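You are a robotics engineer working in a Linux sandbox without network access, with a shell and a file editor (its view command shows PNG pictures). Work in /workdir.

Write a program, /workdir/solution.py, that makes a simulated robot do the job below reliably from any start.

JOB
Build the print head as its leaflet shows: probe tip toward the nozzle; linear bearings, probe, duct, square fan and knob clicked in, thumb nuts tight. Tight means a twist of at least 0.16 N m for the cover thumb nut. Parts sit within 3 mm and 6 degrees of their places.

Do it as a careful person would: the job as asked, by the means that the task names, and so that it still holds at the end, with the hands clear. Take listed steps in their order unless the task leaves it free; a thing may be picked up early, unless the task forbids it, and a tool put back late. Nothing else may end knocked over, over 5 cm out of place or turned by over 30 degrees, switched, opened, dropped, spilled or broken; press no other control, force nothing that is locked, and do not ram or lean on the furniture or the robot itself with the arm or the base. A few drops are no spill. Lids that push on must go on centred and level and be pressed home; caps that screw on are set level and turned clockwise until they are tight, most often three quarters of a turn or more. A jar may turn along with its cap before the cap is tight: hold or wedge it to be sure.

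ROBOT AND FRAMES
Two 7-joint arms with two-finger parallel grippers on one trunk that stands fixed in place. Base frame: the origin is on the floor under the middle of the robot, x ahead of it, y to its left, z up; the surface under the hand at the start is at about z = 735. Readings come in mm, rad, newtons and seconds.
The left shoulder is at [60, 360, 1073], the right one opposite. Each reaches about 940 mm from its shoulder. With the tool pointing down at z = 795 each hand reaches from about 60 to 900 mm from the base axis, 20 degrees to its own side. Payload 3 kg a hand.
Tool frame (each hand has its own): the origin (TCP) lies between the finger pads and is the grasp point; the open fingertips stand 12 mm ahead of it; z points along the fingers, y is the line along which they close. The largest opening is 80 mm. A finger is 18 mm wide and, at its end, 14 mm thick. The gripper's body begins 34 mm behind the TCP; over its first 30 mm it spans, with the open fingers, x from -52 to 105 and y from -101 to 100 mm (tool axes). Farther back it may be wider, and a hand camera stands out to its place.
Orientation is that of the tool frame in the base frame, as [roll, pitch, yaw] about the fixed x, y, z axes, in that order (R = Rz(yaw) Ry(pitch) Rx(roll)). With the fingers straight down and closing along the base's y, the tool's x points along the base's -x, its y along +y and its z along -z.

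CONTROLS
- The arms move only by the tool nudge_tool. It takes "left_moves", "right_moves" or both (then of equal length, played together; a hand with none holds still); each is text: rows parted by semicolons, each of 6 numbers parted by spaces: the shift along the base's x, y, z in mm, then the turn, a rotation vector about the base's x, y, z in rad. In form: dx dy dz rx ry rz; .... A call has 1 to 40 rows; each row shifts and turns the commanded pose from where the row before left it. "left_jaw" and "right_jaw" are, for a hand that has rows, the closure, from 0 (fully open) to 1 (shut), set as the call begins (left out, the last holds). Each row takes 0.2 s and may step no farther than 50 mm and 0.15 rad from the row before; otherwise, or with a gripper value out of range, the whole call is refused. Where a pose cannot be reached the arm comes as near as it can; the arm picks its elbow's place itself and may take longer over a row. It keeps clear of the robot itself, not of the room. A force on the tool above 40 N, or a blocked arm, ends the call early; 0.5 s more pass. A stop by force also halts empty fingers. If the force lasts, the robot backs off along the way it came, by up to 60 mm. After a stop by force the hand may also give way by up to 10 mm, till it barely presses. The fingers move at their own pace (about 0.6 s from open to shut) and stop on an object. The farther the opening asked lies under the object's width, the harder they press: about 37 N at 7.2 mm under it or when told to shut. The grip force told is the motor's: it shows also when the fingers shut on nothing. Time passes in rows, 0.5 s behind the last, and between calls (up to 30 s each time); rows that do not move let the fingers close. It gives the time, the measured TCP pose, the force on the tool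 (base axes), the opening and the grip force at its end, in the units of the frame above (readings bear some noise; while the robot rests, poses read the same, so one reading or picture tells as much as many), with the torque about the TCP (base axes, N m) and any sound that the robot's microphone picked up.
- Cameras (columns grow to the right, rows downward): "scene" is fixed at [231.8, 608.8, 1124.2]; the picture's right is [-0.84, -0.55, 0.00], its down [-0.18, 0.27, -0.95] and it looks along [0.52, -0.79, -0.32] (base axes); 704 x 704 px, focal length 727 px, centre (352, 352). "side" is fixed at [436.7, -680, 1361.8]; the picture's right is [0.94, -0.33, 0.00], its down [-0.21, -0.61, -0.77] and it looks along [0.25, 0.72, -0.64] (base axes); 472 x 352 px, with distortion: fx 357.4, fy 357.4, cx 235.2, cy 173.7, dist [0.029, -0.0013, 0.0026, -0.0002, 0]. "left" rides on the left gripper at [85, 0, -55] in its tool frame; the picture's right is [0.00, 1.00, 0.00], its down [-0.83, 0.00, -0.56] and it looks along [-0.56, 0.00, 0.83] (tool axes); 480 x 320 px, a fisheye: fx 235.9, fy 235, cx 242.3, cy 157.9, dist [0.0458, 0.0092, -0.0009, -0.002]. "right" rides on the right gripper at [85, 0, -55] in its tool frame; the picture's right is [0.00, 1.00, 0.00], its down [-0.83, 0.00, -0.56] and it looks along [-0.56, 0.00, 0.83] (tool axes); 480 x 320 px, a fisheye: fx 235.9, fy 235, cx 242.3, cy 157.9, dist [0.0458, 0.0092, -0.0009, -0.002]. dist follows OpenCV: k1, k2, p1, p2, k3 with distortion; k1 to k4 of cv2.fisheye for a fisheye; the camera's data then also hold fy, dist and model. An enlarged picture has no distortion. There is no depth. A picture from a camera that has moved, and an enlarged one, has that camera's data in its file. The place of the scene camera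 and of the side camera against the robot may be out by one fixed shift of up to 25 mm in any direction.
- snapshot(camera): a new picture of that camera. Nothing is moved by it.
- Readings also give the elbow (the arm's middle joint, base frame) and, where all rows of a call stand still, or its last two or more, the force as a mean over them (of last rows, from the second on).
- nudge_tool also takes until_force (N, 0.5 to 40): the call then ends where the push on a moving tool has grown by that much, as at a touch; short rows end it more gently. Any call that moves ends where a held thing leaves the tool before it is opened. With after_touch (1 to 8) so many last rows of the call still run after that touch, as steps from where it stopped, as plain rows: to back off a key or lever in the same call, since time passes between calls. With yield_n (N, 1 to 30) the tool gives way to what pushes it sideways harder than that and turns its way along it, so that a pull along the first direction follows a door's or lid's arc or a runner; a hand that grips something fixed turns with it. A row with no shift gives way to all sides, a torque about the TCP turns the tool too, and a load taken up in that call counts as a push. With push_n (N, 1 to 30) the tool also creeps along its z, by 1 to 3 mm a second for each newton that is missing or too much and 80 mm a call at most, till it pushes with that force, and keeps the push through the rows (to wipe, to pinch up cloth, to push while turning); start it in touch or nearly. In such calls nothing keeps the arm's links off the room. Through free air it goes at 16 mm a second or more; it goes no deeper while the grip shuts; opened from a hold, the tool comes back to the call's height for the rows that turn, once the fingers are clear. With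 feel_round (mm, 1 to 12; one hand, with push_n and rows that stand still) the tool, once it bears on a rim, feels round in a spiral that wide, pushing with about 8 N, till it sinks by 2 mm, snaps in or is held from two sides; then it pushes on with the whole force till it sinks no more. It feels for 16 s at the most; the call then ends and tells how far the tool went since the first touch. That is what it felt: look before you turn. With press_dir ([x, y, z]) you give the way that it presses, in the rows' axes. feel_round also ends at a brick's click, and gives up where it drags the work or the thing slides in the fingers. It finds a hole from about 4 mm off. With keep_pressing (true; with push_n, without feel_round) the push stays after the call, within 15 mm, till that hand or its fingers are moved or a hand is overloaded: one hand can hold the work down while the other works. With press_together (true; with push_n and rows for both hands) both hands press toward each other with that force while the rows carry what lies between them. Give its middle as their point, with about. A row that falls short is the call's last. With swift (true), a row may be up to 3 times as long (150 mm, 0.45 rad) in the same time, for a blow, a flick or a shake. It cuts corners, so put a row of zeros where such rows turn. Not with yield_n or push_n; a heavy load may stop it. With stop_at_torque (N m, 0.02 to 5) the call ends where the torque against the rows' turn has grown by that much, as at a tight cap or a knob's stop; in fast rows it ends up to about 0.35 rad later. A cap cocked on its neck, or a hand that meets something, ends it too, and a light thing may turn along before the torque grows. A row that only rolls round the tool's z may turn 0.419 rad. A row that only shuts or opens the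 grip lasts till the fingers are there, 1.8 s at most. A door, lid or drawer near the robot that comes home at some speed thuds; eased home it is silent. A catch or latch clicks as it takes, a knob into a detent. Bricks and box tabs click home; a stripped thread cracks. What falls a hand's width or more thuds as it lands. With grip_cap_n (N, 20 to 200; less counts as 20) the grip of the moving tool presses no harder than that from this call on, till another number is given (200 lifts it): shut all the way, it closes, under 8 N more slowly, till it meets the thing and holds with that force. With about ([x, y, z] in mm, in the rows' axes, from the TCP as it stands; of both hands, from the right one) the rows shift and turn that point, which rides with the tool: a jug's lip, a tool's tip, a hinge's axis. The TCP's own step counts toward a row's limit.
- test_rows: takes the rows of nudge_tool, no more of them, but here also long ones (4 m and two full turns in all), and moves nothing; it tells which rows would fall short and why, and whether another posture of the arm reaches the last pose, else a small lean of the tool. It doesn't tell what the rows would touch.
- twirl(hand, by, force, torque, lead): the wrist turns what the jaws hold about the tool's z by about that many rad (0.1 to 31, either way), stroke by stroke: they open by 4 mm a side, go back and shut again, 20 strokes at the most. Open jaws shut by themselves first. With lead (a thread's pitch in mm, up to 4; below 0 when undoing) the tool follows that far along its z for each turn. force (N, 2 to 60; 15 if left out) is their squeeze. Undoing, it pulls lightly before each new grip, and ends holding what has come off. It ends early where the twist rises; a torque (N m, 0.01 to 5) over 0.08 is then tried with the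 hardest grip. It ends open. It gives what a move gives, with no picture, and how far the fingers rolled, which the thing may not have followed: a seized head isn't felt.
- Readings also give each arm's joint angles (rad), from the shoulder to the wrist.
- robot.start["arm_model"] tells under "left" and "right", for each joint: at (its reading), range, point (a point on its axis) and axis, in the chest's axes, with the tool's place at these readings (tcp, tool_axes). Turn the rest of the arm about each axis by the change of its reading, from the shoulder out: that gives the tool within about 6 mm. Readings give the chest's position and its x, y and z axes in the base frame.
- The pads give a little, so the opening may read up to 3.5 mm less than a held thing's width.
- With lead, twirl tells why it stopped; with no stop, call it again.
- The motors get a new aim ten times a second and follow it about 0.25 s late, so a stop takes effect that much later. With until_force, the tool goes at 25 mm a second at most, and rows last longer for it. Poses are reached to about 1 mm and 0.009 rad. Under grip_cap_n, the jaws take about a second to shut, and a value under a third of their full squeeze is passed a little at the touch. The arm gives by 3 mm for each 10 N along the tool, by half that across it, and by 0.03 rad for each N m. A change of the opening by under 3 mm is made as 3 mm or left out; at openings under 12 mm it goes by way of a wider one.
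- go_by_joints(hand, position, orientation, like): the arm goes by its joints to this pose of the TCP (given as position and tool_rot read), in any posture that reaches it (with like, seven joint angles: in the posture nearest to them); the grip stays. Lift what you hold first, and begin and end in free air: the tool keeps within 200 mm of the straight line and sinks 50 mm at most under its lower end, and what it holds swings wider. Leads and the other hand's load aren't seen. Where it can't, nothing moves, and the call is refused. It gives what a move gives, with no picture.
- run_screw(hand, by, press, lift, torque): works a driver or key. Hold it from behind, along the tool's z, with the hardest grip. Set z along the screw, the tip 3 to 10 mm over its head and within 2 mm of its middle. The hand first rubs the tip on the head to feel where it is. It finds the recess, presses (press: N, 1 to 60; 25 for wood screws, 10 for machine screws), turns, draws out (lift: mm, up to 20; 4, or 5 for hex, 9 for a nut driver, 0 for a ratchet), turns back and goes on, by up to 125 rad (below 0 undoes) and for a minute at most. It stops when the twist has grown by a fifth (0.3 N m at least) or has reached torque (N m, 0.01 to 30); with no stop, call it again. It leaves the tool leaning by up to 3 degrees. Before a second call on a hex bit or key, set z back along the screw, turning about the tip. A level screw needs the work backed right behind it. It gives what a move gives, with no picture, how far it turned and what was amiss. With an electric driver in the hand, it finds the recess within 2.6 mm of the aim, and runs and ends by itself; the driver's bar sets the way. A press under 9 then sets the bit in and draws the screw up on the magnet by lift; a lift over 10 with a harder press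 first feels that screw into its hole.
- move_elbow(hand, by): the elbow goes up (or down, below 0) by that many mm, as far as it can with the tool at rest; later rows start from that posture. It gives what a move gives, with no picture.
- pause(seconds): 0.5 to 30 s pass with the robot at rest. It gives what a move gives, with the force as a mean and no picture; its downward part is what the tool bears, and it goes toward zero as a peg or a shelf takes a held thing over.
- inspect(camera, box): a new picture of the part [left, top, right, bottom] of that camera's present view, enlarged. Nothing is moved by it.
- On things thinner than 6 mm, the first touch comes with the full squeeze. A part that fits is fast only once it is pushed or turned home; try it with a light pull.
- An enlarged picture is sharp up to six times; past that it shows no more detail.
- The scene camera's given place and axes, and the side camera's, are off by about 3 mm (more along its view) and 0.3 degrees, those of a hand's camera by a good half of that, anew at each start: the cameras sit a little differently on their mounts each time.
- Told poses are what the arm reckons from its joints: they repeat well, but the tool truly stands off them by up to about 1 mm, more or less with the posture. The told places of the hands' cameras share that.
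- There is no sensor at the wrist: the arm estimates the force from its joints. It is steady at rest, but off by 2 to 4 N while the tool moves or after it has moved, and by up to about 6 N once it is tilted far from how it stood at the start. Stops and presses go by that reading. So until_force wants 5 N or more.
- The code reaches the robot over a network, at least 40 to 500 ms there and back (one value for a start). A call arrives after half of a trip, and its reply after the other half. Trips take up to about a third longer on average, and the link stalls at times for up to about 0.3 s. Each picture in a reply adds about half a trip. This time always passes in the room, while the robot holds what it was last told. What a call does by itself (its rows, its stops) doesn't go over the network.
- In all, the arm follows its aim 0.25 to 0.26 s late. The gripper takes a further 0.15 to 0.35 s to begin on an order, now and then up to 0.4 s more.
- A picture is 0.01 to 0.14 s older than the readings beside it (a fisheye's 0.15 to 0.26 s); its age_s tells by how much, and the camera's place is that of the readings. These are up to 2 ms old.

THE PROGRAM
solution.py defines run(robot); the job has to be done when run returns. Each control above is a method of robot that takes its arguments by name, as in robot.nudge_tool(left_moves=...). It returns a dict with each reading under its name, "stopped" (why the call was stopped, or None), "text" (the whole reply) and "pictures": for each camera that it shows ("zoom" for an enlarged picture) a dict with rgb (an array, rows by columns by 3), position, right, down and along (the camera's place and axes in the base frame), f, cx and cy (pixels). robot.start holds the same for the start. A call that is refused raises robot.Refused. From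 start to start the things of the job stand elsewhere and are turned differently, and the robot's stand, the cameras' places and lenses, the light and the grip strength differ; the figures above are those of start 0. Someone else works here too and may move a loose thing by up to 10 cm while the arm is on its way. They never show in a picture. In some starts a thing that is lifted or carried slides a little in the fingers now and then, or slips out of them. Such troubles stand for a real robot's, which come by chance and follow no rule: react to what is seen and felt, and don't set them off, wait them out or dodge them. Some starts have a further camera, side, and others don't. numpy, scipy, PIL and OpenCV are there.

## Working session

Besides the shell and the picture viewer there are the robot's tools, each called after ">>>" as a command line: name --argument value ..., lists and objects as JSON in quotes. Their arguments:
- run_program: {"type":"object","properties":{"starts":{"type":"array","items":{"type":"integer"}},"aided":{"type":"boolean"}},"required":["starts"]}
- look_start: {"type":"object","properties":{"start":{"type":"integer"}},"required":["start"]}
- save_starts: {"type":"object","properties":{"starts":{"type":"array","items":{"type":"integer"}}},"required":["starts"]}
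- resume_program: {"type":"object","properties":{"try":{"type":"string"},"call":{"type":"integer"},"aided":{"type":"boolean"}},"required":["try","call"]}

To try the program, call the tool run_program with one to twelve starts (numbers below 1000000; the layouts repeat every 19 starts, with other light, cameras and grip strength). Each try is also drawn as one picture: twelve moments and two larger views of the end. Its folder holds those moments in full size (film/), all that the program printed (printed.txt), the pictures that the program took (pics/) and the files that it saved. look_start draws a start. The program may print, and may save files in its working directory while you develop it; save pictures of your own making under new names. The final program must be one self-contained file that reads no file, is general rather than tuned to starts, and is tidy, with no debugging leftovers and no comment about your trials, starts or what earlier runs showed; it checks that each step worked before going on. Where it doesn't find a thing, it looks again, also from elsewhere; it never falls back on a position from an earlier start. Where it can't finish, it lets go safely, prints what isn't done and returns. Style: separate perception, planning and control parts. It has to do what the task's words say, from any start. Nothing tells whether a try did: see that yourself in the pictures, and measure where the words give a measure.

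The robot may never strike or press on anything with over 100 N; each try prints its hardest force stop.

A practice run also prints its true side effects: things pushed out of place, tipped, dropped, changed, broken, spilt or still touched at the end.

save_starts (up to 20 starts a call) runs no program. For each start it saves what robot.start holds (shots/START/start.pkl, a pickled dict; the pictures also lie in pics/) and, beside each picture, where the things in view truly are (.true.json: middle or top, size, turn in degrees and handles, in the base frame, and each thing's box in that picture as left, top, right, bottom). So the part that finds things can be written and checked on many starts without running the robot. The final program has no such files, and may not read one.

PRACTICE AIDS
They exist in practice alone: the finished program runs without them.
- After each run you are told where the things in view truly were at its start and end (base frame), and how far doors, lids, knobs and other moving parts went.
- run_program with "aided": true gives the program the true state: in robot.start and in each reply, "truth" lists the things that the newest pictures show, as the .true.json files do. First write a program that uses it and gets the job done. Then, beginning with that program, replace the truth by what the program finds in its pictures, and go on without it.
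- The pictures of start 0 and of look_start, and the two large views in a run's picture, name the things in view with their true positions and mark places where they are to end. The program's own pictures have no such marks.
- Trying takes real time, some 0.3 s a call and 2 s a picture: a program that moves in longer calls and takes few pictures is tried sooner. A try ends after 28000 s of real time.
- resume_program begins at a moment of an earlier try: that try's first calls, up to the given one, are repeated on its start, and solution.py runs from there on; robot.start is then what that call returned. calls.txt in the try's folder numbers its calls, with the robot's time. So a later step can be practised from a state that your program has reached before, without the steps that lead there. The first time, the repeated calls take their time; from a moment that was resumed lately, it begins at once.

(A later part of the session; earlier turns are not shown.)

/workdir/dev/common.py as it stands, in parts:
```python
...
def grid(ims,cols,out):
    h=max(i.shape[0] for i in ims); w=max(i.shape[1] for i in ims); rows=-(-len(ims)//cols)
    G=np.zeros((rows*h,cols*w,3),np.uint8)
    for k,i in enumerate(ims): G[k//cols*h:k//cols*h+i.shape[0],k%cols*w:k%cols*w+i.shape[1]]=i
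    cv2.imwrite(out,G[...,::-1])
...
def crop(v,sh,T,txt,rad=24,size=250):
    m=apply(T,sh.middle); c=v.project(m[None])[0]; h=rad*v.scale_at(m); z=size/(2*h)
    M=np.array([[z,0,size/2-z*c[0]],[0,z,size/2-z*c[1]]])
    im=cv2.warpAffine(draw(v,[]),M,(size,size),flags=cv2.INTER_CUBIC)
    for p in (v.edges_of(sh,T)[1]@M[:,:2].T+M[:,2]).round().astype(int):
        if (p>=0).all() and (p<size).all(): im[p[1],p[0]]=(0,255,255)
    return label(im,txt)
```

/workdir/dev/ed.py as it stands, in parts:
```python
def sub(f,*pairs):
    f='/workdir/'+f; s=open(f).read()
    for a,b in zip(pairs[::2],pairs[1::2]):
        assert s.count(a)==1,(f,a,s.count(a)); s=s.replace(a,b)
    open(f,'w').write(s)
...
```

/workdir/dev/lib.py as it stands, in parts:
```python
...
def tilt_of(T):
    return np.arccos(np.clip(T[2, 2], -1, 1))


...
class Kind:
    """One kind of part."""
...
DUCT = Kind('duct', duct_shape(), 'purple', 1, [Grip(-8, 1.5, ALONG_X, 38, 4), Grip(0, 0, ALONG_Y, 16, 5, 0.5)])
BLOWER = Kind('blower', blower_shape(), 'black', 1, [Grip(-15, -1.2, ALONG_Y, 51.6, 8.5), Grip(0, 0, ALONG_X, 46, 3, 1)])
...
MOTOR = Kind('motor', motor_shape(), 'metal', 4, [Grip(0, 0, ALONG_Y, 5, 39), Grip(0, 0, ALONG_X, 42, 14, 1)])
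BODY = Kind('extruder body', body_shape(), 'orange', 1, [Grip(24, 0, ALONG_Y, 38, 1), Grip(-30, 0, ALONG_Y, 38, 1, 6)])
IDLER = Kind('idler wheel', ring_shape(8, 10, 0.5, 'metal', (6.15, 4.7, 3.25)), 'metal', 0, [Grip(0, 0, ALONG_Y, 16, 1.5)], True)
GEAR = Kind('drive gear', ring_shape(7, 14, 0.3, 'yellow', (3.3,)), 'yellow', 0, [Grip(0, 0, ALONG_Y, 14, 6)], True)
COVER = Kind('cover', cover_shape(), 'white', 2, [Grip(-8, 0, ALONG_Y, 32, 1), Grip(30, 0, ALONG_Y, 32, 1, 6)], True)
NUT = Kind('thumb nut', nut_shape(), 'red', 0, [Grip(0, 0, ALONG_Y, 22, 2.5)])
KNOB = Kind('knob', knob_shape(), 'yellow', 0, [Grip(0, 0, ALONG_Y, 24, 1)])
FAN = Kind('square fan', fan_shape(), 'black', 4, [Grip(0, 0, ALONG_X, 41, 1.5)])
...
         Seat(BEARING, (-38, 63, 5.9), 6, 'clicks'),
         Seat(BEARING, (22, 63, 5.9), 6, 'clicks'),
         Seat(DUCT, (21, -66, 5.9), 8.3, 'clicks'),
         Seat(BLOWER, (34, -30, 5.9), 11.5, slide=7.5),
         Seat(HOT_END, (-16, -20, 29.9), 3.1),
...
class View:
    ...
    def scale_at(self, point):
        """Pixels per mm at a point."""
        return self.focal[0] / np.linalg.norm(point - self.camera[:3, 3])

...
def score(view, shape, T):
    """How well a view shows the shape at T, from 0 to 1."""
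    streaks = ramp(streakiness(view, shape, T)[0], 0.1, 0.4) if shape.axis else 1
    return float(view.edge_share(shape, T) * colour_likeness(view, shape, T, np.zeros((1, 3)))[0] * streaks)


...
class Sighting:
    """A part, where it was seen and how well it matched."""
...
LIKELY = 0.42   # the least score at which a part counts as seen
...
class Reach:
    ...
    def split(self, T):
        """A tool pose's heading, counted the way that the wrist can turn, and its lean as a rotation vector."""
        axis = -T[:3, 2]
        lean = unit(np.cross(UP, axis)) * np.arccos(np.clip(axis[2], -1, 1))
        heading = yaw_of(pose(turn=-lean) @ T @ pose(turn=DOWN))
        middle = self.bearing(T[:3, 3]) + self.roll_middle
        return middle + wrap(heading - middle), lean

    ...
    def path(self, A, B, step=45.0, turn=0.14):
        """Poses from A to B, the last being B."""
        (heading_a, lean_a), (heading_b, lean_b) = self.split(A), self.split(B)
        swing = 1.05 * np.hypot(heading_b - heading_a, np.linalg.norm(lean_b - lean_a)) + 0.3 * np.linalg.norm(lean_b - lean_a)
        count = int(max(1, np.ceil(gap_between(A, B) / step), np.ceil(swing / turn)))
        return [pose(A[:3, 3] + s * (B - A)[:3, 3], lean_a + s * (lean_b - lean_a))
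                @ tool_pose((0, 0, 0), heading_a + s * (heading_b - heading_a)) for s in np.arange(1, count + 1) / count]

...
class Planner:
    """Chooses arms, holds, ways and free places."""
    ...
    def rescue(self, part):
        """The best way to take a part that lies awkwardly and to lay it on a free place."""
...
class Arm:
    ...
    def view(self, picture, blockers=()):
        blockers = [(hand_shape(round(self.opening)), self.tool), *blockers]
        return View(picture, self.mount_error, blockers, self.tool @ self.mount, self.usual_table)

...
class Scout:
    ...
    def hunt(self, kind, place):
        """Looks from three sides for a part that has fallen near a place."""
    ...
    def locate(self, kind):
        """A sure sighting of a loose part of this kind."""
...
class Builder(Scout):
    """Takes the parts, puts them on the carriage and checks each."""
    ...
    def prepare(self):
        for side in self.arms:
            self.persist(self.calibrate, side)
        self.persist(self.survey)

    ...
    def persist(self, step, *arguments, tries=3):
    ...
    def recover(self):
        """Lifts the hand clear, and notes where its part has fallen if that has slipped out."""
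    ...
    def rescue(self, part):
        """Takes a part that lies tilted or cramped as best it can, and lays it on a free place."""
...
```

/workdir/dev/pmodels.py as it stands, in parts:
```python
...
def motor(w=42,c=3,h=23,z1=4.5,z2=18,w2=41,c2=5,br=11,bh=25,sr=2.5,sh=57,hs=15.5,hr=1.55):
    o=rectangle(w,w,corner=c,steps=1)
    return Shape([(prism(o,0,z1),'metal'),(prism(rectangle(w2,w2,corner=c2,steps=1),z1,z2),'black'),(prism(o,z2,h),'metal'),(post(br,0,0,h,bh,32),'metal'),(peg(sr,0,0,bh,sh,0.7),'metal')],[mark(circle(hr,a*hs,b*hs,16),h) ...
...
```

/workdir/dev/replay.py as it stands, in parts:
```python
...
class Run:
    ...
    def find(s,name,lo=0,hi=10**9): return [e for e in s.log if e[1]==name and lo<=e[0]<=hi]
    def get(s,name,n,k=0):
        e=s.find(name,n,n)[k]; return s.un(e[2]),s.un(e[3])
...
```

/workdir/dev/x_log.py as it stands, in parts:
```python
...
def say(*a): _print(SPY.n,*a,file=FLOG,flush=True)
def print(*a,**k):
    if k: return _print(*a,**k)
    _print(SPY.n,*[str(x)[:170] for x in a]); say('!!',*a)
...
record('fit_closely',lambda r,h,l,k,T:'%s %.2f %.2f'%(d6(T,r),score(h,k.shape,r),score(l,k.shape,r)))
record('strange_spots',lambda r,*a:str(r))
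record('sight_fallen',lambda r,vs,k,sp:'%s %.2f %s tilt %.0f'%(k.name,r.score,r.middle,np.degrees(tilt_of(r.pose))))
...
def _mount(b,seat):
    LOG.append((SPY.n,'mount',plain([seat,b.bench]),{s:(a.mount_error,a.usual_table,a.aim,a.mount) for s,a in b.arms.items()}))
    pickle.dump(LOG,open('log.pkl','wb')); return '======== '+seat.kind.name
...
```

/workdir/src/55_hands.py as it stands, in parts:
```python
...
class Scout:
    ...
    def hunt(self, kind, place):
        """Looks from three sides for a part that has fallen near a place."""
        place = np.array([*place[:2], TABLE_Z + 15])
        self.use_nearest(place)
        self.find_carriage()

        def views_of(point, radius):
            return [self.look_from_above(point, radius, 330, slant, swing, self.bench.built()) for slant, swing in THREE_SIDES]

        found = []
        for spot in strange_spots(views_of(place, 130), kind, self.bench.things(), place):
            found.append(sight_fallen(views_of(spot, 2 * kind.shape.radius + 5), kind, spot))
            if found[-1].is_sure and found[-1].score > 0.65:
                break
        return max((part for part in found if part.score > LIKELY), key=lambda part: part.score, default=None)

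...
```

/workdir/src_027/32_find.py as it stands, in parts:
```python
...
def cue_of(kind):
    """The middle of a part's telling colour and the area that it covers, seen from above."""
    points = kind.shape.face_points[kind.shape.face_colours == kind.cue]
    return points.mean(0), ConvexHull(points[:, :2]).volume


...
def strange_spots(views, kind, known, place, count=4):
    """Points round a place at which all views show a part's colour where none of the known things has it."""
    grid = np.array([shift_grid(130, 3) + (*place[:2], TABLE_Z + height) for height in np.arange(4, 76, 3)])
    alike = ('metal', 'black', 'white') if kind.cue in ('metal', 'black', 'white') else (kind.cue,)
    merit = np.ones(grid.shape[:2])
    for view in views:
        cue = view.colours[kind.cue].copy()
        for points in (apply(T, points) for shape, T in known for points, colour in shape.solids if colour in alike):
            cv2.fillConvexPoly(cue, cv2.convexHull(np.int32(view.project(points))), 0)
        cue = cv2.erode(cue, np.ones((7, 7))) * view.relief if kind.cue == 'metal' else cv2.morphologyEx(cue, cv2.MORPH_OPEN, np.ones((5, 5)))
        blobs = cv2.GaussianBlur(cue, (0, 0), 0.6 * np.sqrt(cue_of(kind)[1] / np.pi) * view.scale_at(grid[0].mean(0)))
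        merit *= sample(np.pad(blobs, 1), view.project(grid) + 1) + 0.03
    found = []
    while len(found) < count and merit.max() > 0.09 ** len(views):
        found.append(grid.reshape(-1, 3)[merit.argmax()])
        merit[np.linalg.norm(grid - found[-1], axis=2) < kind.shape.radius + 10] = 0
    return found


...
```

```bash
cd /workdir && sed -n 1,252p src/20_kit.py | grep -v '^\s*$' | sed -n '95,215p'
```

```text
        faces += [block(0.02, 9.4, -5.15, 9.7, 9, side * (opening + 9.4) / 2), block(18, 8.1, -5.15, -5.13, 0, side * (opening + 8.1) / 2)]
    return Shape([(s, 'black') for s in faces], spacing=0.6)
@dataclass(frozen=True)
class Grip:
    """A way to hold a part, in the part's frame."""
    x: float
    y: float
    closing: float      # the direction along which the fingers close
    width: float
    tips: float         # the fingertips' height over the part's base
    cost: float = 0.0
@dataclass(eq=False)
class Kind:
    """One kind of part."""
    name: str
    shape: Shape
    cue: str            # the colour by which it is first spotted
    turns: int          # how many turned poses look and fit alike; 0 for a round part
    grips: list
    reversible: bool = False    # whether it is the same upside down
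    def yaws(self, step):
        return np.arange(0, 2 * np.pi / self.turns, step) if self.turns else [0.0]
    @cached_property
    def twins(self):
        """The turns that change nothing."""
        return [level_pose(yaw=yaw) for yaw in np.linspace(0, 2 * np.pi, self.turns or 36, endpoint=False)]
    def tumbles(self, step):
        """Turns that cover all the ways in which the part may lie after a fall."""
        tilts = np.linspace(0, np.pi, 2 * round(np.pi / 2 / step) + 1)
        spread = [(tilt, step / max(np.sin(tilt), 0.01)) for tilt in tilts]
        if self.shape.axis:
            across = np.cross(UP, self.shape.axis)
            return [level_pose(yaw=yaw) @ pose(turn=(tilt - np.pi / 2) * across) for tilt, wide in spread for yaw in self.yaws(wide)]
        return [level_pose(yaw=swing) @ pose(turn=(tilt, 0, 0)) @ level_pose(yaw=yaw)
                for tilt, wide in spread for swing in np.arange(0, 2 * np.pi, wide) for yaw in self.yaws(step)]
    def tilt(self, T):
        """How far a pose is from lying as it should."""
        if self.shape.axis:
            return abs(np.arcsin(np.clip(T[2, :3] @ self.shape.axis, -1, 1)))
        return min(tilt_of(T), np.pi - tilt_of(T)) if self.reversible else tilt_of(T)
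    def righted(self, T):
        """Of the poses that look like T, the most upright one."""
        axis, turns = (self.shape.axis, 72) if self.shape.axis else ((0, 1, 0), 1 + self.reversible)
        return min((T @ turned_about(self.shape.middle, np.multiply(axis, 2 * np.pi * k / turns)) for k in range(turns)), key=tilt_of)
    def like(self, T, other):
        """Of the poses that look like T, the one that is turned least from the other."""
        yaw = yaw_of(inverse(T) @ other)
        return T @ level_pose(yaw=yaw - wrap(yaw, 2 * np.pi / self.turns) if self.turns else yaw)
@dataclass(eq=False)
class Seat:
    """Where a part belongs, in the carriage's frame."""
    kind: Kind
    place: tuple
    entry: float        # how far over its seat the part is clear of what it goes on or in
    fixing: str = 'rests'
    slide: float = 0.0  # the last stretch, which it has to go without being held
    centres: bool = True    # whether it leads the part to its middle
    @property
    def pose(self):
        return pose(self.place)
TABLE_Z = 735.0
ALONG_X, ALONG_Y = 0.0, np.pi / 2
HAND_CAMERA = Shape([(block(40, 32, -88, -48, 91), 'black')], spacing=20)
CARRIAGE = Kind('carriage', carriage_shape(), 'teal', 1, [Grip(-16, -20, ALONG_X, 28.4, 23), Grip(-16, -20, ALONG_Y, 32.4, 23)])
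PROBE = Kind('probe', probe_shape(), 'orange', 1,
             [Grip(0, -19.3, ALONG_X, 12, 1), Grip(0, 0, ALONG_Y, 44, 1, 1), Grip(0, 0, ALONG_X, 12, 1), Grip(0, 19.3, ALONG_X, 12, 1, 1)])
BEARING = Kind('bearing', bearing_shape(), 'metal', 2, [Grip(0, 0, ALONG_X, 24, 7.5), Grip(0, 0, ALONG_Y, 15, 1.5, 1)])
DUCT = Kind('duct', duct_shape(), 'purple', 1, [Grip(-8, 1.5, ALONG_X, 38, 4), Grip(0, 0, ALONG_Y, 16, 5, 0.5)])
BLOWER = Kind('blower', blower_shape(), 'black', 1, [Grip(-15, -1.2, ALONG_Y, 51.6, 8.5), Grip(0, 0, ALONG_X, 46, 3, 1)])
HOT_END = Kind('hot end', hot_end_shape(), 'blue', 1, [Grip(0, 0, ALONG_X, 22, 6.5), Grip(0, -13, ALONG_Y, 52, 3, 6)], True)
MOTOR = Kind('motor', motor_shape(), 'metal', 4, [Grip(0, 0, ALONG_Y, 5, 39), Grip(0, 0, ALONG_X, 42, 14, 1)])
BODY = Kind('extruder body', body_shape(), 'orange', 1, [Grip(24, 0, ALONG_Y, 38, 1), Grip(-30, 0, ALONG_Y, 38, 1, 6)])
IDLER = Kind('idler wheel', ring_shape(8, 10, 0.5, 'metal', (6.15, 4.7, 3.25)), 'metal', 0, [Grip(0, 0, ALONG_Y, 16, 1.5)], True)
GEAR = Kind('drive gear', ring_shape(7, 14, 0.3, 'yellow', (3.3,)), 'yellow', 0, [Grip(0, 0, ALONG_Y, 14, 6)], True)
COVER = Kind('cover', cover_shape(), 'white', 2, [Grip(-8, 0, ALONG_Y, 32, 1), Grip(30, 0, ALONG_Y, 32, 1, 6)], True)
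NUT = Kind('thumb nut', nut_shape(), 'red', 0, [Grip(0, 0, ALONG_Y, 22, 2.5)])
KNOB = Kind('knob', knob_shape(), 'yellow', 0, [Grip(0, 0, ALONG_Y, 24, 1)])
FAN = Kind('square fan', fan_shape(), 'black', 4, [Grip(0, 0, ALONG_X, 41, 1.5)])
KINDS = (PROBE, BEARING, DUCT, BLOWER, HOT_END, MOTOR, BODY, IDLER, GEAR, COVER, NUT, KNOB, FAN)
# The leaflet's steps, in its order.
SEATS = (Seat(PROBE, (-51, -36, 13.9), 8, 'clicks', slide=2, centres=False),
         Seat(BEARING, (-38, 63, 5.9), 6, 'clicks'),
         Seat(BEARING, (22, 63, 5.9), 6, 'clicks'),
         Seat(DUCT, (21, -66, 5.9), 8.3, 'clicks'),
         Seat(BLOWER, (34, -30, 5.9), 11.5, slide=7.5),
         Seat(HOT_END, (-16, -20, 29.9), 3.1),
         Seat(MOTOR, (-8, 22, 5.9), 9),
         Seat(BODY, (-8, 22, 29.9), 34),
         Seat(IDLER, (-25, 22, 36.4), 10.5),
         Seat(GEAR, (-8, 22, 31.8), 31),
         Seat(COVER, (-8, 22, 47.5), 16.5),
         Seat(NUT, (-50, 22, 54.5), 9.5, 'screws'),
         Seat(NUT, (34, 22, 54.5), 9.5, 'screws'),
         Seat(KNOB, (-8, 22, 56), 7, 'clicks'),
         Seat(FAN, (-16, -20, 46.5), 5, 'clicks'))
```

```bash
cd /workdir && cat dev/x_r2.py dev/mkresume.py dev/build.sh dev/ed.py; grep -n "mount\|!!" runs/027_start54/log.txt | sed -n 12,24p; grep -n "mount\|!!" runs/027_start12/log.txt | sed -n 4,10p; grep -n "mount\|!!" runs/027_start56/log.txt | sed -n 10,20p
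```

```text
def _prep2(self):
    _prepare(self); self.robot.start.update({'left_position': [529.8, 161.5, 1060.2], 'left_tool_rot': [3.141, 0.0, -3.14], 'left_joint angles': [0.316, -0.099, 0.082, 2.213, 0.009, 1.026, 0.394], 'right_position': [629.9, -294.2, 992.8], 'right_tool_rot': [-3.141, -0.001, -3.14], 'right_joint angles': [0.101, 0.162, 0.014, 2.073, -0.002, 0.908, 0.115]}); self.lost=Sighting(BLOWER,pose((545,-108,750)))
    self.arms['left'].aim=self.arms['left'].tool
Builder.prepare=_prep2
_m2=Builder.mount
def _mm(self,seat):
    if seat.kind is HOT_END: raise SystemError('enough')
    return _m2(self,seat)
Builder.mount=_mm
# usage: mkresume.py RUN CALL -> dev/x_resume.py (state of the 'mount' record at that call)
import sys,pickle,base64,zlib
log=pickle.load(open('/workdir/runs/%s/log.pkl'%sys.argv[1],'rb')); e=[e for e in log if e[1]=='mount' and e[0]==int(sys.argv[2])][0]
open('/workdir/dev/x_resume.py','w').write('''
import base64,zlib
_,_,(_seat,_b),_arms=pickle.loads(zlib.decompress(base64.b64decode(%r)))
_spy=Spy.__init__
def _si(s,r):
    _spy(s,r); s.start=dict(r.start); s.start['pictures']={k:s.snapshot(camera=k)['pictures'][k] for k in ('left','right')}
Spy.__init__=_si
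def _prepare(self):
    b=self.bench; b.carriage=_b[1]; b.seated=[SEATS[i] for _,i in _b[2]]; b.loose=[Sighting(KIND[x[1]],*x[2:]) for x in _b[3]]; b.clutter,b.ground=_b[4:6]
    for s,a in self.arms.items(): a.mount_error,a.usual_table,a.aim,a.mount=_arms[s]
    self.arm=max(self.arms.values(),key=lambda a:gap_between(a.tool,a.rest)); self.surveys=1
Builder.prepare=_prepare
'''%base64.b64encode(zlib.compress(pickle.dumps(e))))
#!/bin/bash
# usage: build.sh [extra dev files...]   (no args = clean final program)
cd /workdir; cat src/*.py "$@" > solution.py; python3 -m py_compile solution.py && cat src/*.py > dev/lib.py
def sub(f,*pairs):
    f='/workdir/'+f; s=open(f).read()
    for a,b in zip(pairs[::2],pairs[1::2]):
        assert s.count(a)==1,(f,a,s.count(a)); s=s.replace(a,b)
    open(f,'w').write(s)
def between(f,a,b,new):
    f='/workdir/'+f; s=open(f).read(); i=s.index(a); j=s.index(b,i) if b else len(s)
    open(f,'w').write(s[:i]+new+s[j:])
165:344 > mount ======== drive gear
182:373 > mount ======== cover
196:395 > mount ======== thumb nut
268:513 > mount ======== thumb nut
340:630 > mount ======== knob
344:633 !! Trying again: the fingers missed the knob
345:635 > mount ======== knob
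419:882 !! Trying again: the knob did not go in as it was held
420:884 > mount ======== knob
432:904 !! Trying again: the knob slid in the fingers
433:906 > mount ======== knob
475:1000 !! Trying again: the knob did not go in as it was held
476:1002 > mount ======== knob
63:155 > mount ======== duct
78:178 > mount ======== blower
86:189 !! Trying again: the right hand stopped in row 7 (right hand): the held thing left the tool; the commanded pose is now the measured one
87:191 > mount ======== blower
96:218 !! Trying again: the left hand fell short
97:221 > mount ======== blower
98:223 !! Trying again: the left hand fell short
145:351 > mount ======== drive gear
159:376 > mount ======== cover
173:404 > mount ======== thumb nut
242:514 > mount ======== thumb nut
249:524 !! Trying again: the left hand stopped in row 11 (left hand): the held thing left the tool; the commanded pose is now the measured one
250:526 > mount ======== thumb nut
268:576 !! Trying again: the right hand stopped in row 4 (right hand): the held thing left the tool; the commanded pose is now the measured one
269:578 > mount ======== thumb nut
341:705 > mount ======== knob
359:735 > mount ======== square fan
374:759 !! The print head is built.
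```

```bash
cd /workdir/dev && python3 - <<'E'
from ed import *
sub('src/32_find.py',"""        blobs = cv2.GaussianBlur(cue, (0, 0), 0.6 * np.sqrt(cue_of(kind)[1] / np.pi) * view.scale_at(grid[0].mean(0)))
""","""        blur = 0.6 * np.sqrt(cue_of(kind)[1] / np.pi) * view.scale_at(grid[0].mean(0))
        blobs = np.maximum(cv2.GaussianBlur(cue, (0, 0), blur) - cv2.GaussianBlur(cue, (0, 0), 3 * blur), 0)
""","merit.max() > 0.09 ** len(views)","merit.max() > 0.08 ** len(views)",
'"""Points round a place at which all views show a part\'s colour where none of the known things has it."""',
'"""Points round a place at which all views show a patch of a part\'s colour where none of the known things has it."""')
sub('src/55_hands.py',"if part.score > LIKELY), key","if part.score > 0.55), key")
E
cd .. && dev/build.sh dev/x_log.py && cd dev && cat > t26.py <<'E'
from replay import *
for d in sorted(glob.glob('/workdir/runs/02[678]_*')):
    r=Run(os.path.basename(d))
    for e in r.find('strange_spots')[:3]:
        try: (views,kind,known,place),res=r.get('strange_spots',e[0])
        except Exception as x: print(d[-12:],e[0],'err',x); continue
        new=strange_spots(views,kind,known,place)
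        print(d[-12:],e[0],kind.name,res[0].round(),'->',[list(p.round().astype(int)) for p in new][:3],len(new))
E
python3 t26.py | sed 's/np.int64//g; s/[()]//g'
```

```text
/026_start10 310 idler wheel [640. -28. 745.] -> [[640, -25, 745], [634, -31, 763], [730, 11, 796]] 4
/026_start11 236 duct [627.  21. 754.] -> [[627, 21, 754], [612, 15, 784], [750, 36, 763]] 4
/026_start12 161 duct [499. -68. 742.] -> [[499, -68, 742], [496, -62, 775], [511, -80, 799]] 4
/026_start12 222 duct [ 545. -111.  745.] -> [[545, -111, 745], [548, -120, 778], [509, -96, 802]] 4
s/026_start2 415 cover [442. 150. 739.] -> [[442, 150, 739], [436, 162, 799], [427, 90, 739]] 4
s/026_start5 112 bearing [ 564. -151.  745.] -> [[564, -151, 745], [735, -103, 808], [684, -73, 745]] 4
s/026_start6 215 hot end [ 588. -182.  745.] -> [[588, -182, 745], [582, -221, 799], [585, -182, 790]] 4
/027_start12 199 blower [ 591. -200.  739.] -> [[591, -200, 739], [573, -203, 781], [639, -65, 808]] 4
/027_start38 84 bearing [627.  -6. 745.] -> [[627, -6, 745], [621, 0, 769], [690, -66, 739]] 4
/027_start38 255 blower [ 711. -280.  739.] -> [[711, -280, 739], [705, -286, 784], [789, -385, 790]] 4
/027_start38 321 hot end [ 575. -285.  745.] -> [[575, -285, 745], [569, -315, 808], [584, -273, 808]] 4
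/027_start39 250 hot end [720. 121. 745.] -> [[720, 121, 745], [699, 112, 778], [714, 145, 796]] 4
/027_start41 415 thumb nut [411. -33. 742.] -> [[411, -33, 742], [405, -27, 763], [432, 15, 808]] 4
/027_start54 646 knob [599. 184. 739.] -> [[599, 184, 739], [590, 187, 760], [518, 181, 775]] 4
/027_start54 668 knob [463. 258. 742.] -> [[463, 258, 742], [460, 258, 766], [517, 180, 775]] 4
/027_start54 694 knob [385. 219. 739.] -> [[385, 219, 739], [385, 219, 763], [385, 363, 769]] 4
/027_start55 85 probe [526. 155. 745.] -> [[526, 155, 745], [496, 143, 790], [532, 155, 784]] 4
/027_start55 257 hot end [709.  58. 745.] -> [[709, 58, 745], [784, 49, 784], [703, 73, 781]] 4
/027_start56 534 thumb nut [591. 153. 739.] -> [[591, 153, 739], [585, 159, 760], [597, 168, 778]] 4
/027_start56 559 thumb nut [475. 155. 739.] -> [[475, 155, 739], [469, 161, 760], [484, 167, 778]] 3
/027_start56 589 thumb nut [497. 145. 739.] -> [[497, 145, 739], [497, 148, 763]] 2
/028_start12 17 blower [ 546. -109.  757.] -> [[546, -109, 757], [543, -118, 802], [576, -139, 739]] 4
/028_start12 42 blower [327. -96. 739.] -> [[441, -36, 739], [339, 42, 739], [336, -111, 745]] 4
/028_start12 84 blower [284. 142. 742.] -> [[437, -38, 739], [332, 64, 739], [335, 112, 739]] 4
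```

```bash
cd /workdir && cat > dev/x_flip.py <<'E'

_tilt=Kind.tilt
def _build(self):
    self.prepare()
    rng=np.random.default_rng(int(abs(self.robot.start['left_position'][0])*10))
    kinds=[KNOB,NUT,BLOWER,FAN,BODY,DUCT]; rng.shuffle(kinds)
    more=[MOTOR,GEAR,IDLER,COVER,HOT_END]; rng.shuffle(more)
    for kind in kinds[:4]+more[:2]:
        seat=next(s for s in SEATS if s.kind is kind); seen=[]
        _mount(self,seat); say('> mount ======== FLIP',kind.name)
        try:
            self.planner=Planner(self.planner.reaches,self.bench)
            part=self.locate(kind)
            for go in range(1 if kind.reversible else 3):
                Kind.tilt=lambda s,T:np.pi-tilt_of(T)
                try: self.rescue(part)
                except Trouble as t: print('stage',t); self.recover()
                finally: Kind.tilt=_tilt
                if not self.lost: break
                part=self.hunt(kind,self.lost.middle); seen.append(part and int(np.degrees(tilt_of(part.pose))))
                if part is None or tilt_of(part.pose)>2.5: break
            self.planner=Planner(self.planner.reaches,self.bench); n0=SPY.n
            if self.lost: self.persist(self.retrieve,seat,tries=3)
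            print('FLIP',kind.name,'staged',seen,'righted from',n0,'in',len(self.planner.rescued))
        except Trouble as t:
            print('FLIP',kind.name,'staged',seen,'FAILED',t)
            with suppress(Trouble): self.recover()
            if self.lost: self.bench.loose.append(Sighting(kind,self.lost.pose,1.0,2))
            self.lost=None
Builder.build=_build
E
dev/build.sh dev/x_log.py dev/x_flip.py
```

```text
(no output)
```

>>> run_program --starts '[1,3,7,10]'

```text
start 1: the program ran to its end; ended at 1907 s after 649 calls; force stops 0; side effects: none; picture: runs/029_start1/film.png
truly, at the start (base frame, mm): head carriage middle [554.0, 3.0, 767.0], turned -166.0 degrees; extruder motor middle [562.0, 244.0, 763.0], turned 95.0 degrees; extruder body middle [725.0, 222.0, 744.0], turned 79.0 degrees; drive gear middle [675.0, -88.0, 742.0], turned -151.0 degrees; idler wheel middle [401.0, 45.0, 740.0], turned -19.0 degrees; extruder cover middle [444.0, 239.0, 738.0], turned 77.0 degrees; hot end middle [683.0, 86.0, 743.0], turned 16.0 degrees; round blower middle [636.0, -209.0, 742.0], turned -4.0 degrees; cover thumb nut middle [528.0, -123.0, 741.0], turned -118.0 degrees; cover thumb nut middle [436.0, -54.0, 741.0], turned -180.0 degrees; feed knob middle [619.0, 186.0, 740.0], turned -78.0 degrees; square fan middle [737.0, -208.0, 740.0], turned -74.0 degrees; air duct middle [624.0, -124.0, 746.0], turned -65.0 degrees; bed probe middle [570.0, -300.0, 741.0], turned -56.0 degrees; linear bearing middle [591.0, 125.0, 742.0], turned 124.0 degrees; linear bearing middle [741.0, 3.0, 742.0], turned 92.0 degrees
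truly, at the end (base frame, mm): head carriage middle [554.0, 3.0, 767.0], turned -166.0 degrees; extruder motor middle [562.0, 244.0, 763.0], turned 95.0 degrees; extruder body middle [417.0, -29.0, 745.0], turned 89.0 degrees; drive gear middle [458.0, -42.0, 742.0], turned 148.0 degrees; idler wheel middle [401.0, 45.0, 740.0], turned -19.0 degrees; extruder cover middle [444.0, 239.0, 738.0], turned 77.0 degrees; hot end middle [706.0, 99.0, 743.0], turned 177.0 degrees; round blower middle [564.0, -189.0, 742.0], turned -153.0 degrees; cover thumb nut middle [528.0, -123.0, 741.0], turned -118.0 degrees; cover thumb nut middle [498.0, 204.0, 741.0], turned -44.0 degrees; feed knob middle [619.0, 186.0, 740.0], turned -78.0 degrees; square fan middle [439.0, 118.0, 740.0], turned 134.0 degrees; air duct middle [624.0, -124.0, 746.0], turned -65.0 degrees; bed probe middle [570.0, -300.0, 741.0], turned -56.0 degrees; linear bearing middle [591.0, 125.0, 742.0], turned 124.0 degrees; linear bearing middle [741.0, 3.0, 742.0], turned 92.0 degrees
164 Trying again: the right hand stopped in row 22 (right hand): the held thing left the tool; the commanded pose is now the measured one
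180 FLIP blower staged [90, 178] righted from 118 in 2
306 FLIP square fan staged [90, 0, 89] righted from 260 in 1
411 FLIP thumb nut staged [90, 177] righted from 363 in 1
442 stage the right hand stopped in row 32 (right hand): the held thing left the tool; the commanded pose is now the measured one
463 FLIP extruder body staged [99, None] righted from 455 in 0
534 Trying again: the fingers missed the drive gear
578 Trying again: the fingers missed the drive gear
604 FLIP drive gear staged [87] FAILED the fingers missed the drive gear
647 FLIP hot end staged [2] righted from 632 in 0
649 Not mounted: probe, bearing, bearing, duct, blower, hot end, motor, extruder body, idler wheel, drive gear, cover, thumb nut, thumb nut, knob, square fan
real 1763 cpu 401

start 3: the program ran to its end; ended at 2061 s after 733 calls; force stops 0; side effects: none; picture: runs/029_start3/film.png
truly, at the start (base frame, mm): head carriage middle [512.0, -9.0, 767.0], turned -9.0 degrees; extruder motor middle [706.0, 107.0, 763.0], turned 159.0 degrees; extruder body middle [643.0, 238.0, 744.0], turned -82.0 degrees; drive gear middle [461.0, 212.0, 742.0], turned 27.0 degrees; idler wheel middle [550.0, -150.0, 740.0], turned -160.0 degrees; extruder cover middle [527.0, 197.0, 738.0], turned 119.0 degrees; hot end middle [676.0, 18.0, 743.0], turned -3.0 degrees; round blower middle [611.0, -307.0, 742.0], turned -21.0 degrees; cover thumb nut middle [391.0, 206.0, 741.0], turned 53.0 degrees; cover thumb nut middle [369.0, -69.0, 741.0], turned -125.0 degrees; feed knob middle [396.0, -123.0, 740.0], turned -140.0 degrees; square fan middle [696.0, -165.0, 740.0], turned 27.0 degrees; air duct middle [488.0, -207.0, 746.0], turned -70.0 degrees; bed probe middle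 [511.0, -343.0, 741.0], turned -164.0 degrees; linear bearing middle [627.0, -106.0, 742.0], turned -108.0 degrees; linear bearing middle [387.0, 63.0, 742.0], turned 145.0 degrees
truly, at the end (base frame, mm): head carriage middle [512.0, -9.0, 767.0], turned -9.0 degrees; extruder motor middle [481.0, 131.0, 763.0], turned 136.0 degrees; extruder body middle [660.0, 221.0, 745.0], turned 103.0 degrees; drive gear middle [461.0, 212.0, 742.0], turned 27.0 degrees; idler wheel middle [550.0, -150.0, 740.0], turned -160.0 degrees; extruder cover middle [527.0, 197.0, 738.0], turned 119.0 degrees; hot end middle [647.0, -46.0, 743.0], turned -134.0 degrees; round blower middle [611.0, -307.0, 742.0], turned -21.0 degrees; cover thumb nut middle [391.0, 206.0, 741.0], turned 53.0 degrees; cover thumb nut middle [369.0, -69.0, 741.0], turned -125.0 degrees; feed knob middle [349.0, 145.0, 740.0], turned -66.0 degrees; square fan middle [460.0, -121.0, 740.0], turned -40.0 degrees; air duct middle [497.0, -215.0, 746.0], turned -65.0 degrees; bed probe middle [511.0, -343.0, 741.0], turned -164.0 degrees; linear bearing middle [627.0, -106.0, 742.0], turned -108.0 degrees; linear bearing middle [387.0, 63.0, 742.0], turned 145.0 degrees
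135 FLIP knob staged [175] righted from 94 in 1
162 stage the fingers cannot get at the extruder body
178 stage the fingers cannot get at the extruder body
212 Trying again: the fingers cannot get at the extruder body
230 Trying again: the fingers cannot get at the extruder body
247 FLIP extruder body staged [139, 138, 138] FAILED the fingers cannot get at the extruder body
408 Trying again: the duct does not lie upright yet
490 Trying again: the duct does not lie upright yet
510 FLIP duct staged [0, 89, 168] righted from 328 in 6
553 FLIP square fan staged [179] righted from 535 in 0
593 FLIP hot end staged [0] righted from 578 in 0
730 FLIP motor staged [89, 90, 90] righted from 689 in 1
733 Not mounted: probe, bearing, bearing, duct, blower, hot end, motor, extruder body, idler wheel, drive gear, cover, thumb nut, thumb nut, knob, square fan
real 2127 cpu 592

start 7: the program ran to its end; ended at 2197 s after 796 calls; force stops 0; side effects: none; picture: runs/029_start7/film.png
truly, at the start (base frame, mm): head carriage middle [479.0, -29.0, 767.0], turned 5.0 degrees; extruder motor middle [641.0, 35.0, 763.0], turned 63.0 degrees; extruder body middle [700.0, 138.0, 744.0], turned -121.0 degrees; drive gear middle [654.0, -25.0, 742.0], turned -126.0 degrees; idler wheel middle [596.0, -259.0, 740.0], turned -28.0 degrees; extruder cover middle [423.0, 143.0, 738.0], turned -48.0 degrees; hot end middle [447.0, -417.0, 743.0], turned 6.0 degrees; round blower middle [441.0, -291.0, 742.0], turned -79.0 degrees; cover thumb nut middle [601.0, -53.0, 741.0], turned 171.0 degrees; cover thumb nut middle [346.0, 105.0, 741.0], turned -29.0 degrees; feed knob middle [476.0, -142.0, 740.0], turned -179.0 degrees; square fan middle [513.0, -217.0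, 740.0], turned -54.0 degrees; air duct middle [334.0, -147.0, 746.0], turned -111.0 degrees; bed probe middle [304.0, -56.0, 741.0], turned 1.0 degrees; linear bearing middle [282.0, -345.0, 742.0], turned 88.0 degrees; linear bearing middle [432.0, -361.0, 742.0], turned 177.0 degrees
truly, at the end (base frame, mm): head carriage middle [479.0, -29.0, 767.0], turned 5.0 degrees; extruder motor middle [641.0, 35.0, 763.0], turned 63.0 degrees; extruder body middle [700.0, 138.0, 744.0], turned -121.0 degrees; drive gear middle [609.0, 127.0, 742.0], turned 175.0 degrees; idler wheel middle [596.0, -259.0, 740.0], turned -28.0 degrees; extruder cover middle [403.0, 136.0, 738.0], turned 134.0 degrees; hot end middle [447.0, -417.0, 743.0], turned 6.0 degrees; round blower middle [609.0, -159.0, 742.0], turned -69.0 degrees; cover thumb nut middle [601.0, -53.0, 741.0], turned 171.0 degrees; cover thumb nut middle [531.0, 116.0, 741.0], turned -149.0 degrees; feed knob middle [363.0, 41.0, 740.0], turned 138.0 degrees; square fan middle [513.0, -217.0, 740.0], turned -54.0 degrees; air duct middle [369.0, -144.0, 746.0], turned 138.0 degrees; bed probe middle [304.0, -56.0, 741.0], turned 1.0 degrees; linear bearing middle [282.0, -345.0, 742.0], turned 88.0 degrees; linear bearing middle [432.0, -361.0, 742.0], turned 177.0 degrees
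199 FLIP thumb nut staged [3, 1, 89] righted from 153 in 1
267 FLIP knob staged [173] righted from 227 in 1
397 Trying again: the blower does not lie upright yet
480 Trying again: the blower does not lie upright yet
562 FLIP blower staged [90, 179] FAILED the blower does not lie upright yet
685 FLIP duct staged [90, 168] righted from 617 in 2
731 FLIP cover staged [0] righted from 715 in 0
794 FLIP drive gear staged [87] righted from 755 in 1
796 Not mounted: probe, bearing, bearing, duct, blower, hot end, motor, extruder body, idler wheel, drive gear, cover, thumb nut, thumb nut, knob, square fan
real 2120 cpu 501

start 10: the program ran to its end; ended at 2064 s after 664 calls; force stops 0; side effects: none; picture: runs/029_start10/film.png
truly, at the start (base frame, mm): head carriage middle [521.0, -99.0, 767.0], turned -93.0 degrees; extruder motor middle [593.0, -244.0, 763.0], turned -173.0 degrees; extruder body middle [415.0, 64.0, 744.0], turned -20.0 degrees; drive gear middle [387.0, -77.0, 742.0], turned -4.0 degrees; idler wheel middle [674.0, -8.0, 740.0], turned 165.0 degrees; extruder cover middle [600.0, 56.0, 738.0], turned -165.0 degrees; hot end middle [489.0, -355.0, 743.0], turned -166.0 degrees; round blower middle [415.0, -419.0, 742.0], turned -69.0 degrees; cover thumb nut middle [451.0, 162.0, 741.0], turned 138.0 degrees; cover thumb nut middle [378.0, 139.0, 741.0], turned 141.0 degrees; feed knob middle [665.0, -123.0, 740.0], turned 81.0 degrees; square fan middle [675.0, -297.0, 740.0], turned 151.0 degrees; air duct middle [470.0, -238.0, 746.0], turned -82.0 degrees; bed probe middle [356.0, -197.0, 741.0], turned -54.0 degrees; linear bearing middle [355.0, -110.0, 742.0], turned -97.0 degrees; linear bearing middle [554.0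, -434.0, 742.0], turned -16.0 degrees
truly, at the end (base frame, mm): head carriage middle [521.0, -99.0, 767.0], turned -93.0 degrees; extruder motor middle [509.0, -245.0, 763.0], turned -135.0 degrees; extruder body middle [461.0, 73.0, 745.0], turned -145.0 degrees; drive gear middle [387.0, -77.0, 742.0], turned -4.0 degrees; idler wheel middle [674.0, -8.0, 740.0], turned 165.0 degrees; extruder cover middle [639.0, 89.0, 738.0], turned -113.0 degrees; hot end middle [489.0, -355.0, 743.0], turned -166.0 degrees; round blower middle [415.0, -419.0, 742.0], turned -69.0 degrees; cover thumb nut middle [451.0, 162.0, 741.0], turned 138.0 degrees; cover thumb nut middle [378.0, 139.0, 741.0], turned 141.0 degrees; feed knob middle [359.0, 43.0, 740.0], turned -128.0 degrees; square fan middle [531.0, 122.0, 740.0], turned 22.0 degrees; air duct middle [370.0, -17.0, 746.0], turned -122.0 degrees; bed probe middle [356.0, -197.0, 741.0], turned -54.0 degrees; linear bearing middle [355.0, -110.0, 742.0], turned -97.0 degrees; linear bearing middle [554.0, -434.0, 742.0], turned -16.0 degrees
92 stage the fingers cannot get at the extruder body
109 stage the fingers cannot get at the extruder body
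142 Trying again: the fingers cannot get at the extruder body
160 Trying again: the fingers cannot get at the extruder body
178 FLIP extruder body staged [138, 138, 138] FAILED the fingers cannot get at the extruder body
305 FLIP square fan staged [90, 0, 89] righted from 265 in 1
423 FLIP duct staged [90, 168] righted from 358 in 2
496 FLIP knob staged [178] righted from 452 in 1
619 FLIP motor staged [89, 90, 89] righted from 575 in 1
662 FLIP cover staged [5] righted from 647 in 0
664 Not mounted: probe, bearing, bearing, duct, blower, hot end, motor, extruder body, idler wheel, drive gear, cover, thumb nut, thumb nut, knob, square fan
real 1965 cpu 497
```

```bash
cd /workdir
f(){ echo "--- $1"; awk -v a=$2 -v b=$3 '$1>=a && $1<=b' runs/$1/log.txt | grep "sight_fallen\|way \|!!\|lower" | cut -c1-150; }; f 029_start1 430 604; f 029_start7 320 480;  f 029_start3 320 553
```

```text
--- 029_start1
434 sight_fallen extruder body 0.91 [692.5 176.7 785.6] tilt 100
434 way right [691.5 175.  814.4] lean -0.45 > 0.90 open 54 cost 1.0 tilt after 3 [423.    2.2 754.4]
439 lower 8 False [ 0.7 -0.1  0.2] []
442 !! stage the right hand stopped in row 32 (right hand): the held thing left the tool; the commanded pose is now the measured one
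463 !! FLIP extruder body staged [99, None] righted from 455 in 0
463 way left [677.7 -84.8 753.1] lean -0.45 > 0.95 open 28 cost 11.3 tilt after 100 [ 565.7 -114.8  753.5]
465 lower 8 False [-0.2 -0.6 -0.4] []
469 lower 7 False [-0.7 -0.2 -1.1] []
489 sight_fallen drive gear 0.76 [ 574.4 -111.8  742.9] tilt 87
505 sight_fallen drive gear 0.85 [ 574.4 -111.   742.5] tilt 89
505 way right [ 570.9 -114.2  751.4] lean -0.20 > 0.95 open 29 cost 3.2 tilt after 23 [438.  -41.4 753.5]
507 lower 8 False [-0.4  0.4 -1.4] []
511 lower 7 True [ 0.4  0.9 16. ] []
530 sight_fallen drive gear 0.66 [448.9 -38.  742.8] tilt 87
530 way right [448.9 -39.1 751.1] lean -0.45 > 0.85 open 31 cost 3.2 tilt after 19 [438.  -24.8 748.7]
533 lower 8 True [0.5 0.1 8.7] []
534 !! Trying again: the fingers missed the drive gear
550 sight_fallen drive gear 0.59 [449.  -37.6 741.9] tilt 90
557 sight_fallen drive gear 0.36 [453.1 -47.9 759.9] tilt 32
565 sight_fallen drive gear 0.22 [459.8 -78.3 805. ] tilt 43
572 sight_fallen drive gear 0.27 [458.7 -64.3 782.2] tilt 17
572 way left [451.4 -33.4 750.7] lean -0.20 > 0.95 open 29 cost 3.5 tilt after 24 [ 568.7 -111.9  753.5]
577 lower 8 True [ 0.1 -0.8 10.6] []
578 !! Trying again: the fingers missed the drive gear
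598 sight_fallen drive gear 0.66 [458.2 -43.  741.2] tilt 89
598 way right [457.7 -43.7 749.4] lean -0.45 > 0.85 open 29 cost 2.4 tilt after 17 [435.1 -40.5 748.7]
603 lower 8 True [0.7 0.1 8.9] []
604 !! FLIP drive gear staged [87] FAILED the fingers missed the drive gear
--- 029_start7
320 sight_fallen blower 0.98 [ 607.7 -155.8  742.1] tilt 180
334 sight_fallen blower 0.98 [ 608.1 -156.   741.5] tilt 179
334 > rescue blower
334 way right [ 606.5 -153.5  750. ] lean -0.45 > 1.20 open 61 cost 8.2 tilt after 85 [ 431.  -181.6  769.5]
336 lower 8 False [-0.   0.2  1.6] []
341 lower 7 False [-0.  -0.6 -1. ] []
360 sight_fallen blower 0.99 [ 431.2 -151.   741.7] tilt 179
360 > rescue blower
360 way right [ 430.5 -156.2  750.2] lean -0.45 > 1.20 open 61 cost 7.0 tilt after 86 [ 430.7 -181.7  769.5]
362 lower 8 False [-0.5 -0.9 -0.1] []
366 lower 7 False [-0.4 -0.9 -0.6] []
385 sight_fallen blower 0.76 [ 423.6 -175.3  762.1] tilt 89
385 > rescue blower
385 way left [ 429.  -182.9  754.6] lean -0.45 > 0.95 open 69 cost 2.4 tilt after 9 [ 612.6 -152.1  754.1]
390 lower 8 False [ 0.2  0.6 -1.1] []
394 lower 7 True [ 0.2 -0.   4.6] []
397 !! Trying again: the blower does not lie upright yet
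416 sight_fallen blower 0.99 [ 611.7 -155.9  741.7] tilt 179
416 > rescue blower
416 way right [ 606.7 -160.1  752.9] lean -0.45 > 1.20 open 54 cost 8.2 tilt after 86 [ 431.8 -184.3  769.5]
418 lower 8 False [ 1.1 -0.6  1.3] []
422 lower 7 False [1.8 0.3 0.3] []
440 sight_fallen blower 0.91 [ 422.9 -171.7  760. ] tilt 90
440 > rescue blower
440 way left [ 423.  -169.8  765.9] lean -0.45 > 0.90 open 64 cost 2.1 tilt after 12 [341.3 109.7 750.7]
444 lower 8 False [ 0.6 -0.4 -0.7] []
448 lower 7 False [ 0.9 -1.3  0.6] []
468 sight_fallen blower 0.69 [338.  109.7 742.5] tilt 180
468 > rescue blower
468 way right [338.8 112.3 751. ] lean -0.45 > 1.20 open 61 cost 7.8 tilt after 86 [334.  119.4 769.5]
473 lower 8 False [ 0.3 -0.1 -0.6] []
477 lower 7 False [ 0.9 -0.9 -1.3] []
480 !! Trying again: the blower does not lie upright yet
--- 029_start3
328 sight_fallen duct 0.81 [ 510.7 -222.9  742.7] tilt 169
345 sight_fallen duct 0.84 [ 510.6 -223.4  742.2] tilt 168
345 way right [ 511.1 -218.9  751.1] lean -0.45 > 1.00 open 34 cost 6.9 tilt after 85 [ 514.9 -215.9  756.8]
348 lower 8 False [ 1.   1.  -0.2] []
352 lower 7 False [ 0.1  2.1 -0.4] []
372 sight_fallen duct 0.91 [ 482.  -214.7  743.2] tilt 169
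372 way right [ 486.4 -214.7  752.1] lean -0.45 > 1.00 open 30 cost 6.6 tilt after 85 [ 515.  -215.9  756.8]
375 lower 8 False [ 0.5  0.5 -0.9] []
380 lower 7 False [-0.6 -0.2 -0.5] []
398 sight_fallen duct 0.92 [ 481.2 -216.5  743.4] tilt 169
398 way right [ 485.5 -216.5  752.4] lean -0.45 > 1.00 open 30 cost 7.7 tilt after 86 [ 515.  -215.9  756.8]
400 lower 8 False [ 0.3 -0.1 -0.2] []
405 lower 7 False [ 0.5 -0.2  0.1] []
408 !! Trying again: the duct does not lie upright yet
425 sight_fallen duct 0.89 [ 487.7 -216.6  742.1] tilt 168
425 way right [ 492.6 -218.3  751. ] lean -0.45 > 1.00 open 39 cost 8.7 tilt after 85 [ 514.9 -216.   756.8]
428 lower 8 False [ 0.5 -0.1 -1.3] []
432 lower 7 False [ 0.8  1.  -1.7] []
453 sight_fallen duct 0.88 [ 473.4 -226.6  741.9] tilt 168
453 way right [ 477.4 -224.5  750.8] lean -0.45 > 1.00 open 32 cost 6.8 tilt after 85 [ 514.9 -215.9  756.8]
457 lower 8 False [-0.4  0.2 12.4] []
463 lower 7 False [ 0.4  0.6 -0.6] []
481 sight_fallen duct 0.80 [ 494.8 -214.8  754.6] tilt 90
481 way right [ 496.3 -214.8  751.6] lean -0.20 > 0.95 open 31 cost 1.5 tilt after 24 [ 507.8 -215.8  753.5]
483 lower 8 False [-0.2 -0.2 -1.3] []
487 lower 7 False [ 0.1 -0.8 -0.6] []
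490 !! Trying again: the duct does not lie upright yet
510 sight_fallen duct 0.89 [ 497.6 -215.8  747.1] tilt 1
510 !! FLIP duct staged [0, 89, 168] righted from 328 in 6
510 way right [ 692.4 -167.1  748.6] lean -0.45 > 1.15 open 56 cost 8.5 tilt after 88 [ 484.3 -147.3  766.4]
512 lower 8 False [-0.3  0.   1.5] []
516 lower 7 False [0.8 1.2 1. ] []
535 sight_fallen square fan 0.86 [ 459.6 -121.3  739.5] tilt 180
553 sight_fallen square fan 0.81 [ 459.7 -121.4  739.6] tilt 0
553 !! FLIP square fan staged [179] righted from 535 in 0
553 way right [675.3  27.  753.6] lean -0.45 > 1.05 open 40 cost 10.4 tilt after 94 [636.1 -44.1 760.1]
```

```bash
cd /workdir/dev && cat > fallen.py <<'E'
# usage: fallen.py RUN:n ...  -> pics/a.png, rows of the 3 views of each sight_fallen
from replay import *
ims=[]
for a in sys.argv[1:]:
    name,n=a.split(':'); r=Run(name); (views,kind,spot),res=r.get('sight_fallen',int(n))
    for v in views: ims.append(crop(v,kind.shape,res.pose,'%s %s %.2f t%.0f'%(name[-3:],n,score(v,kind.shape,res.pose),np.degrees(tilt_of(res.pose))),1.25*kind.shape.radius+4,240))
grid(ims,6,'../pics/a.png')
E
python3 fallen.py 029_start7:385 029_start7:416 029_start7:440 029_start7:468 029_start3:535 029_start3:553 029_start1:530 029_start1:598 029_start1:434 029_start3:162
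```

```text
(no output)
```

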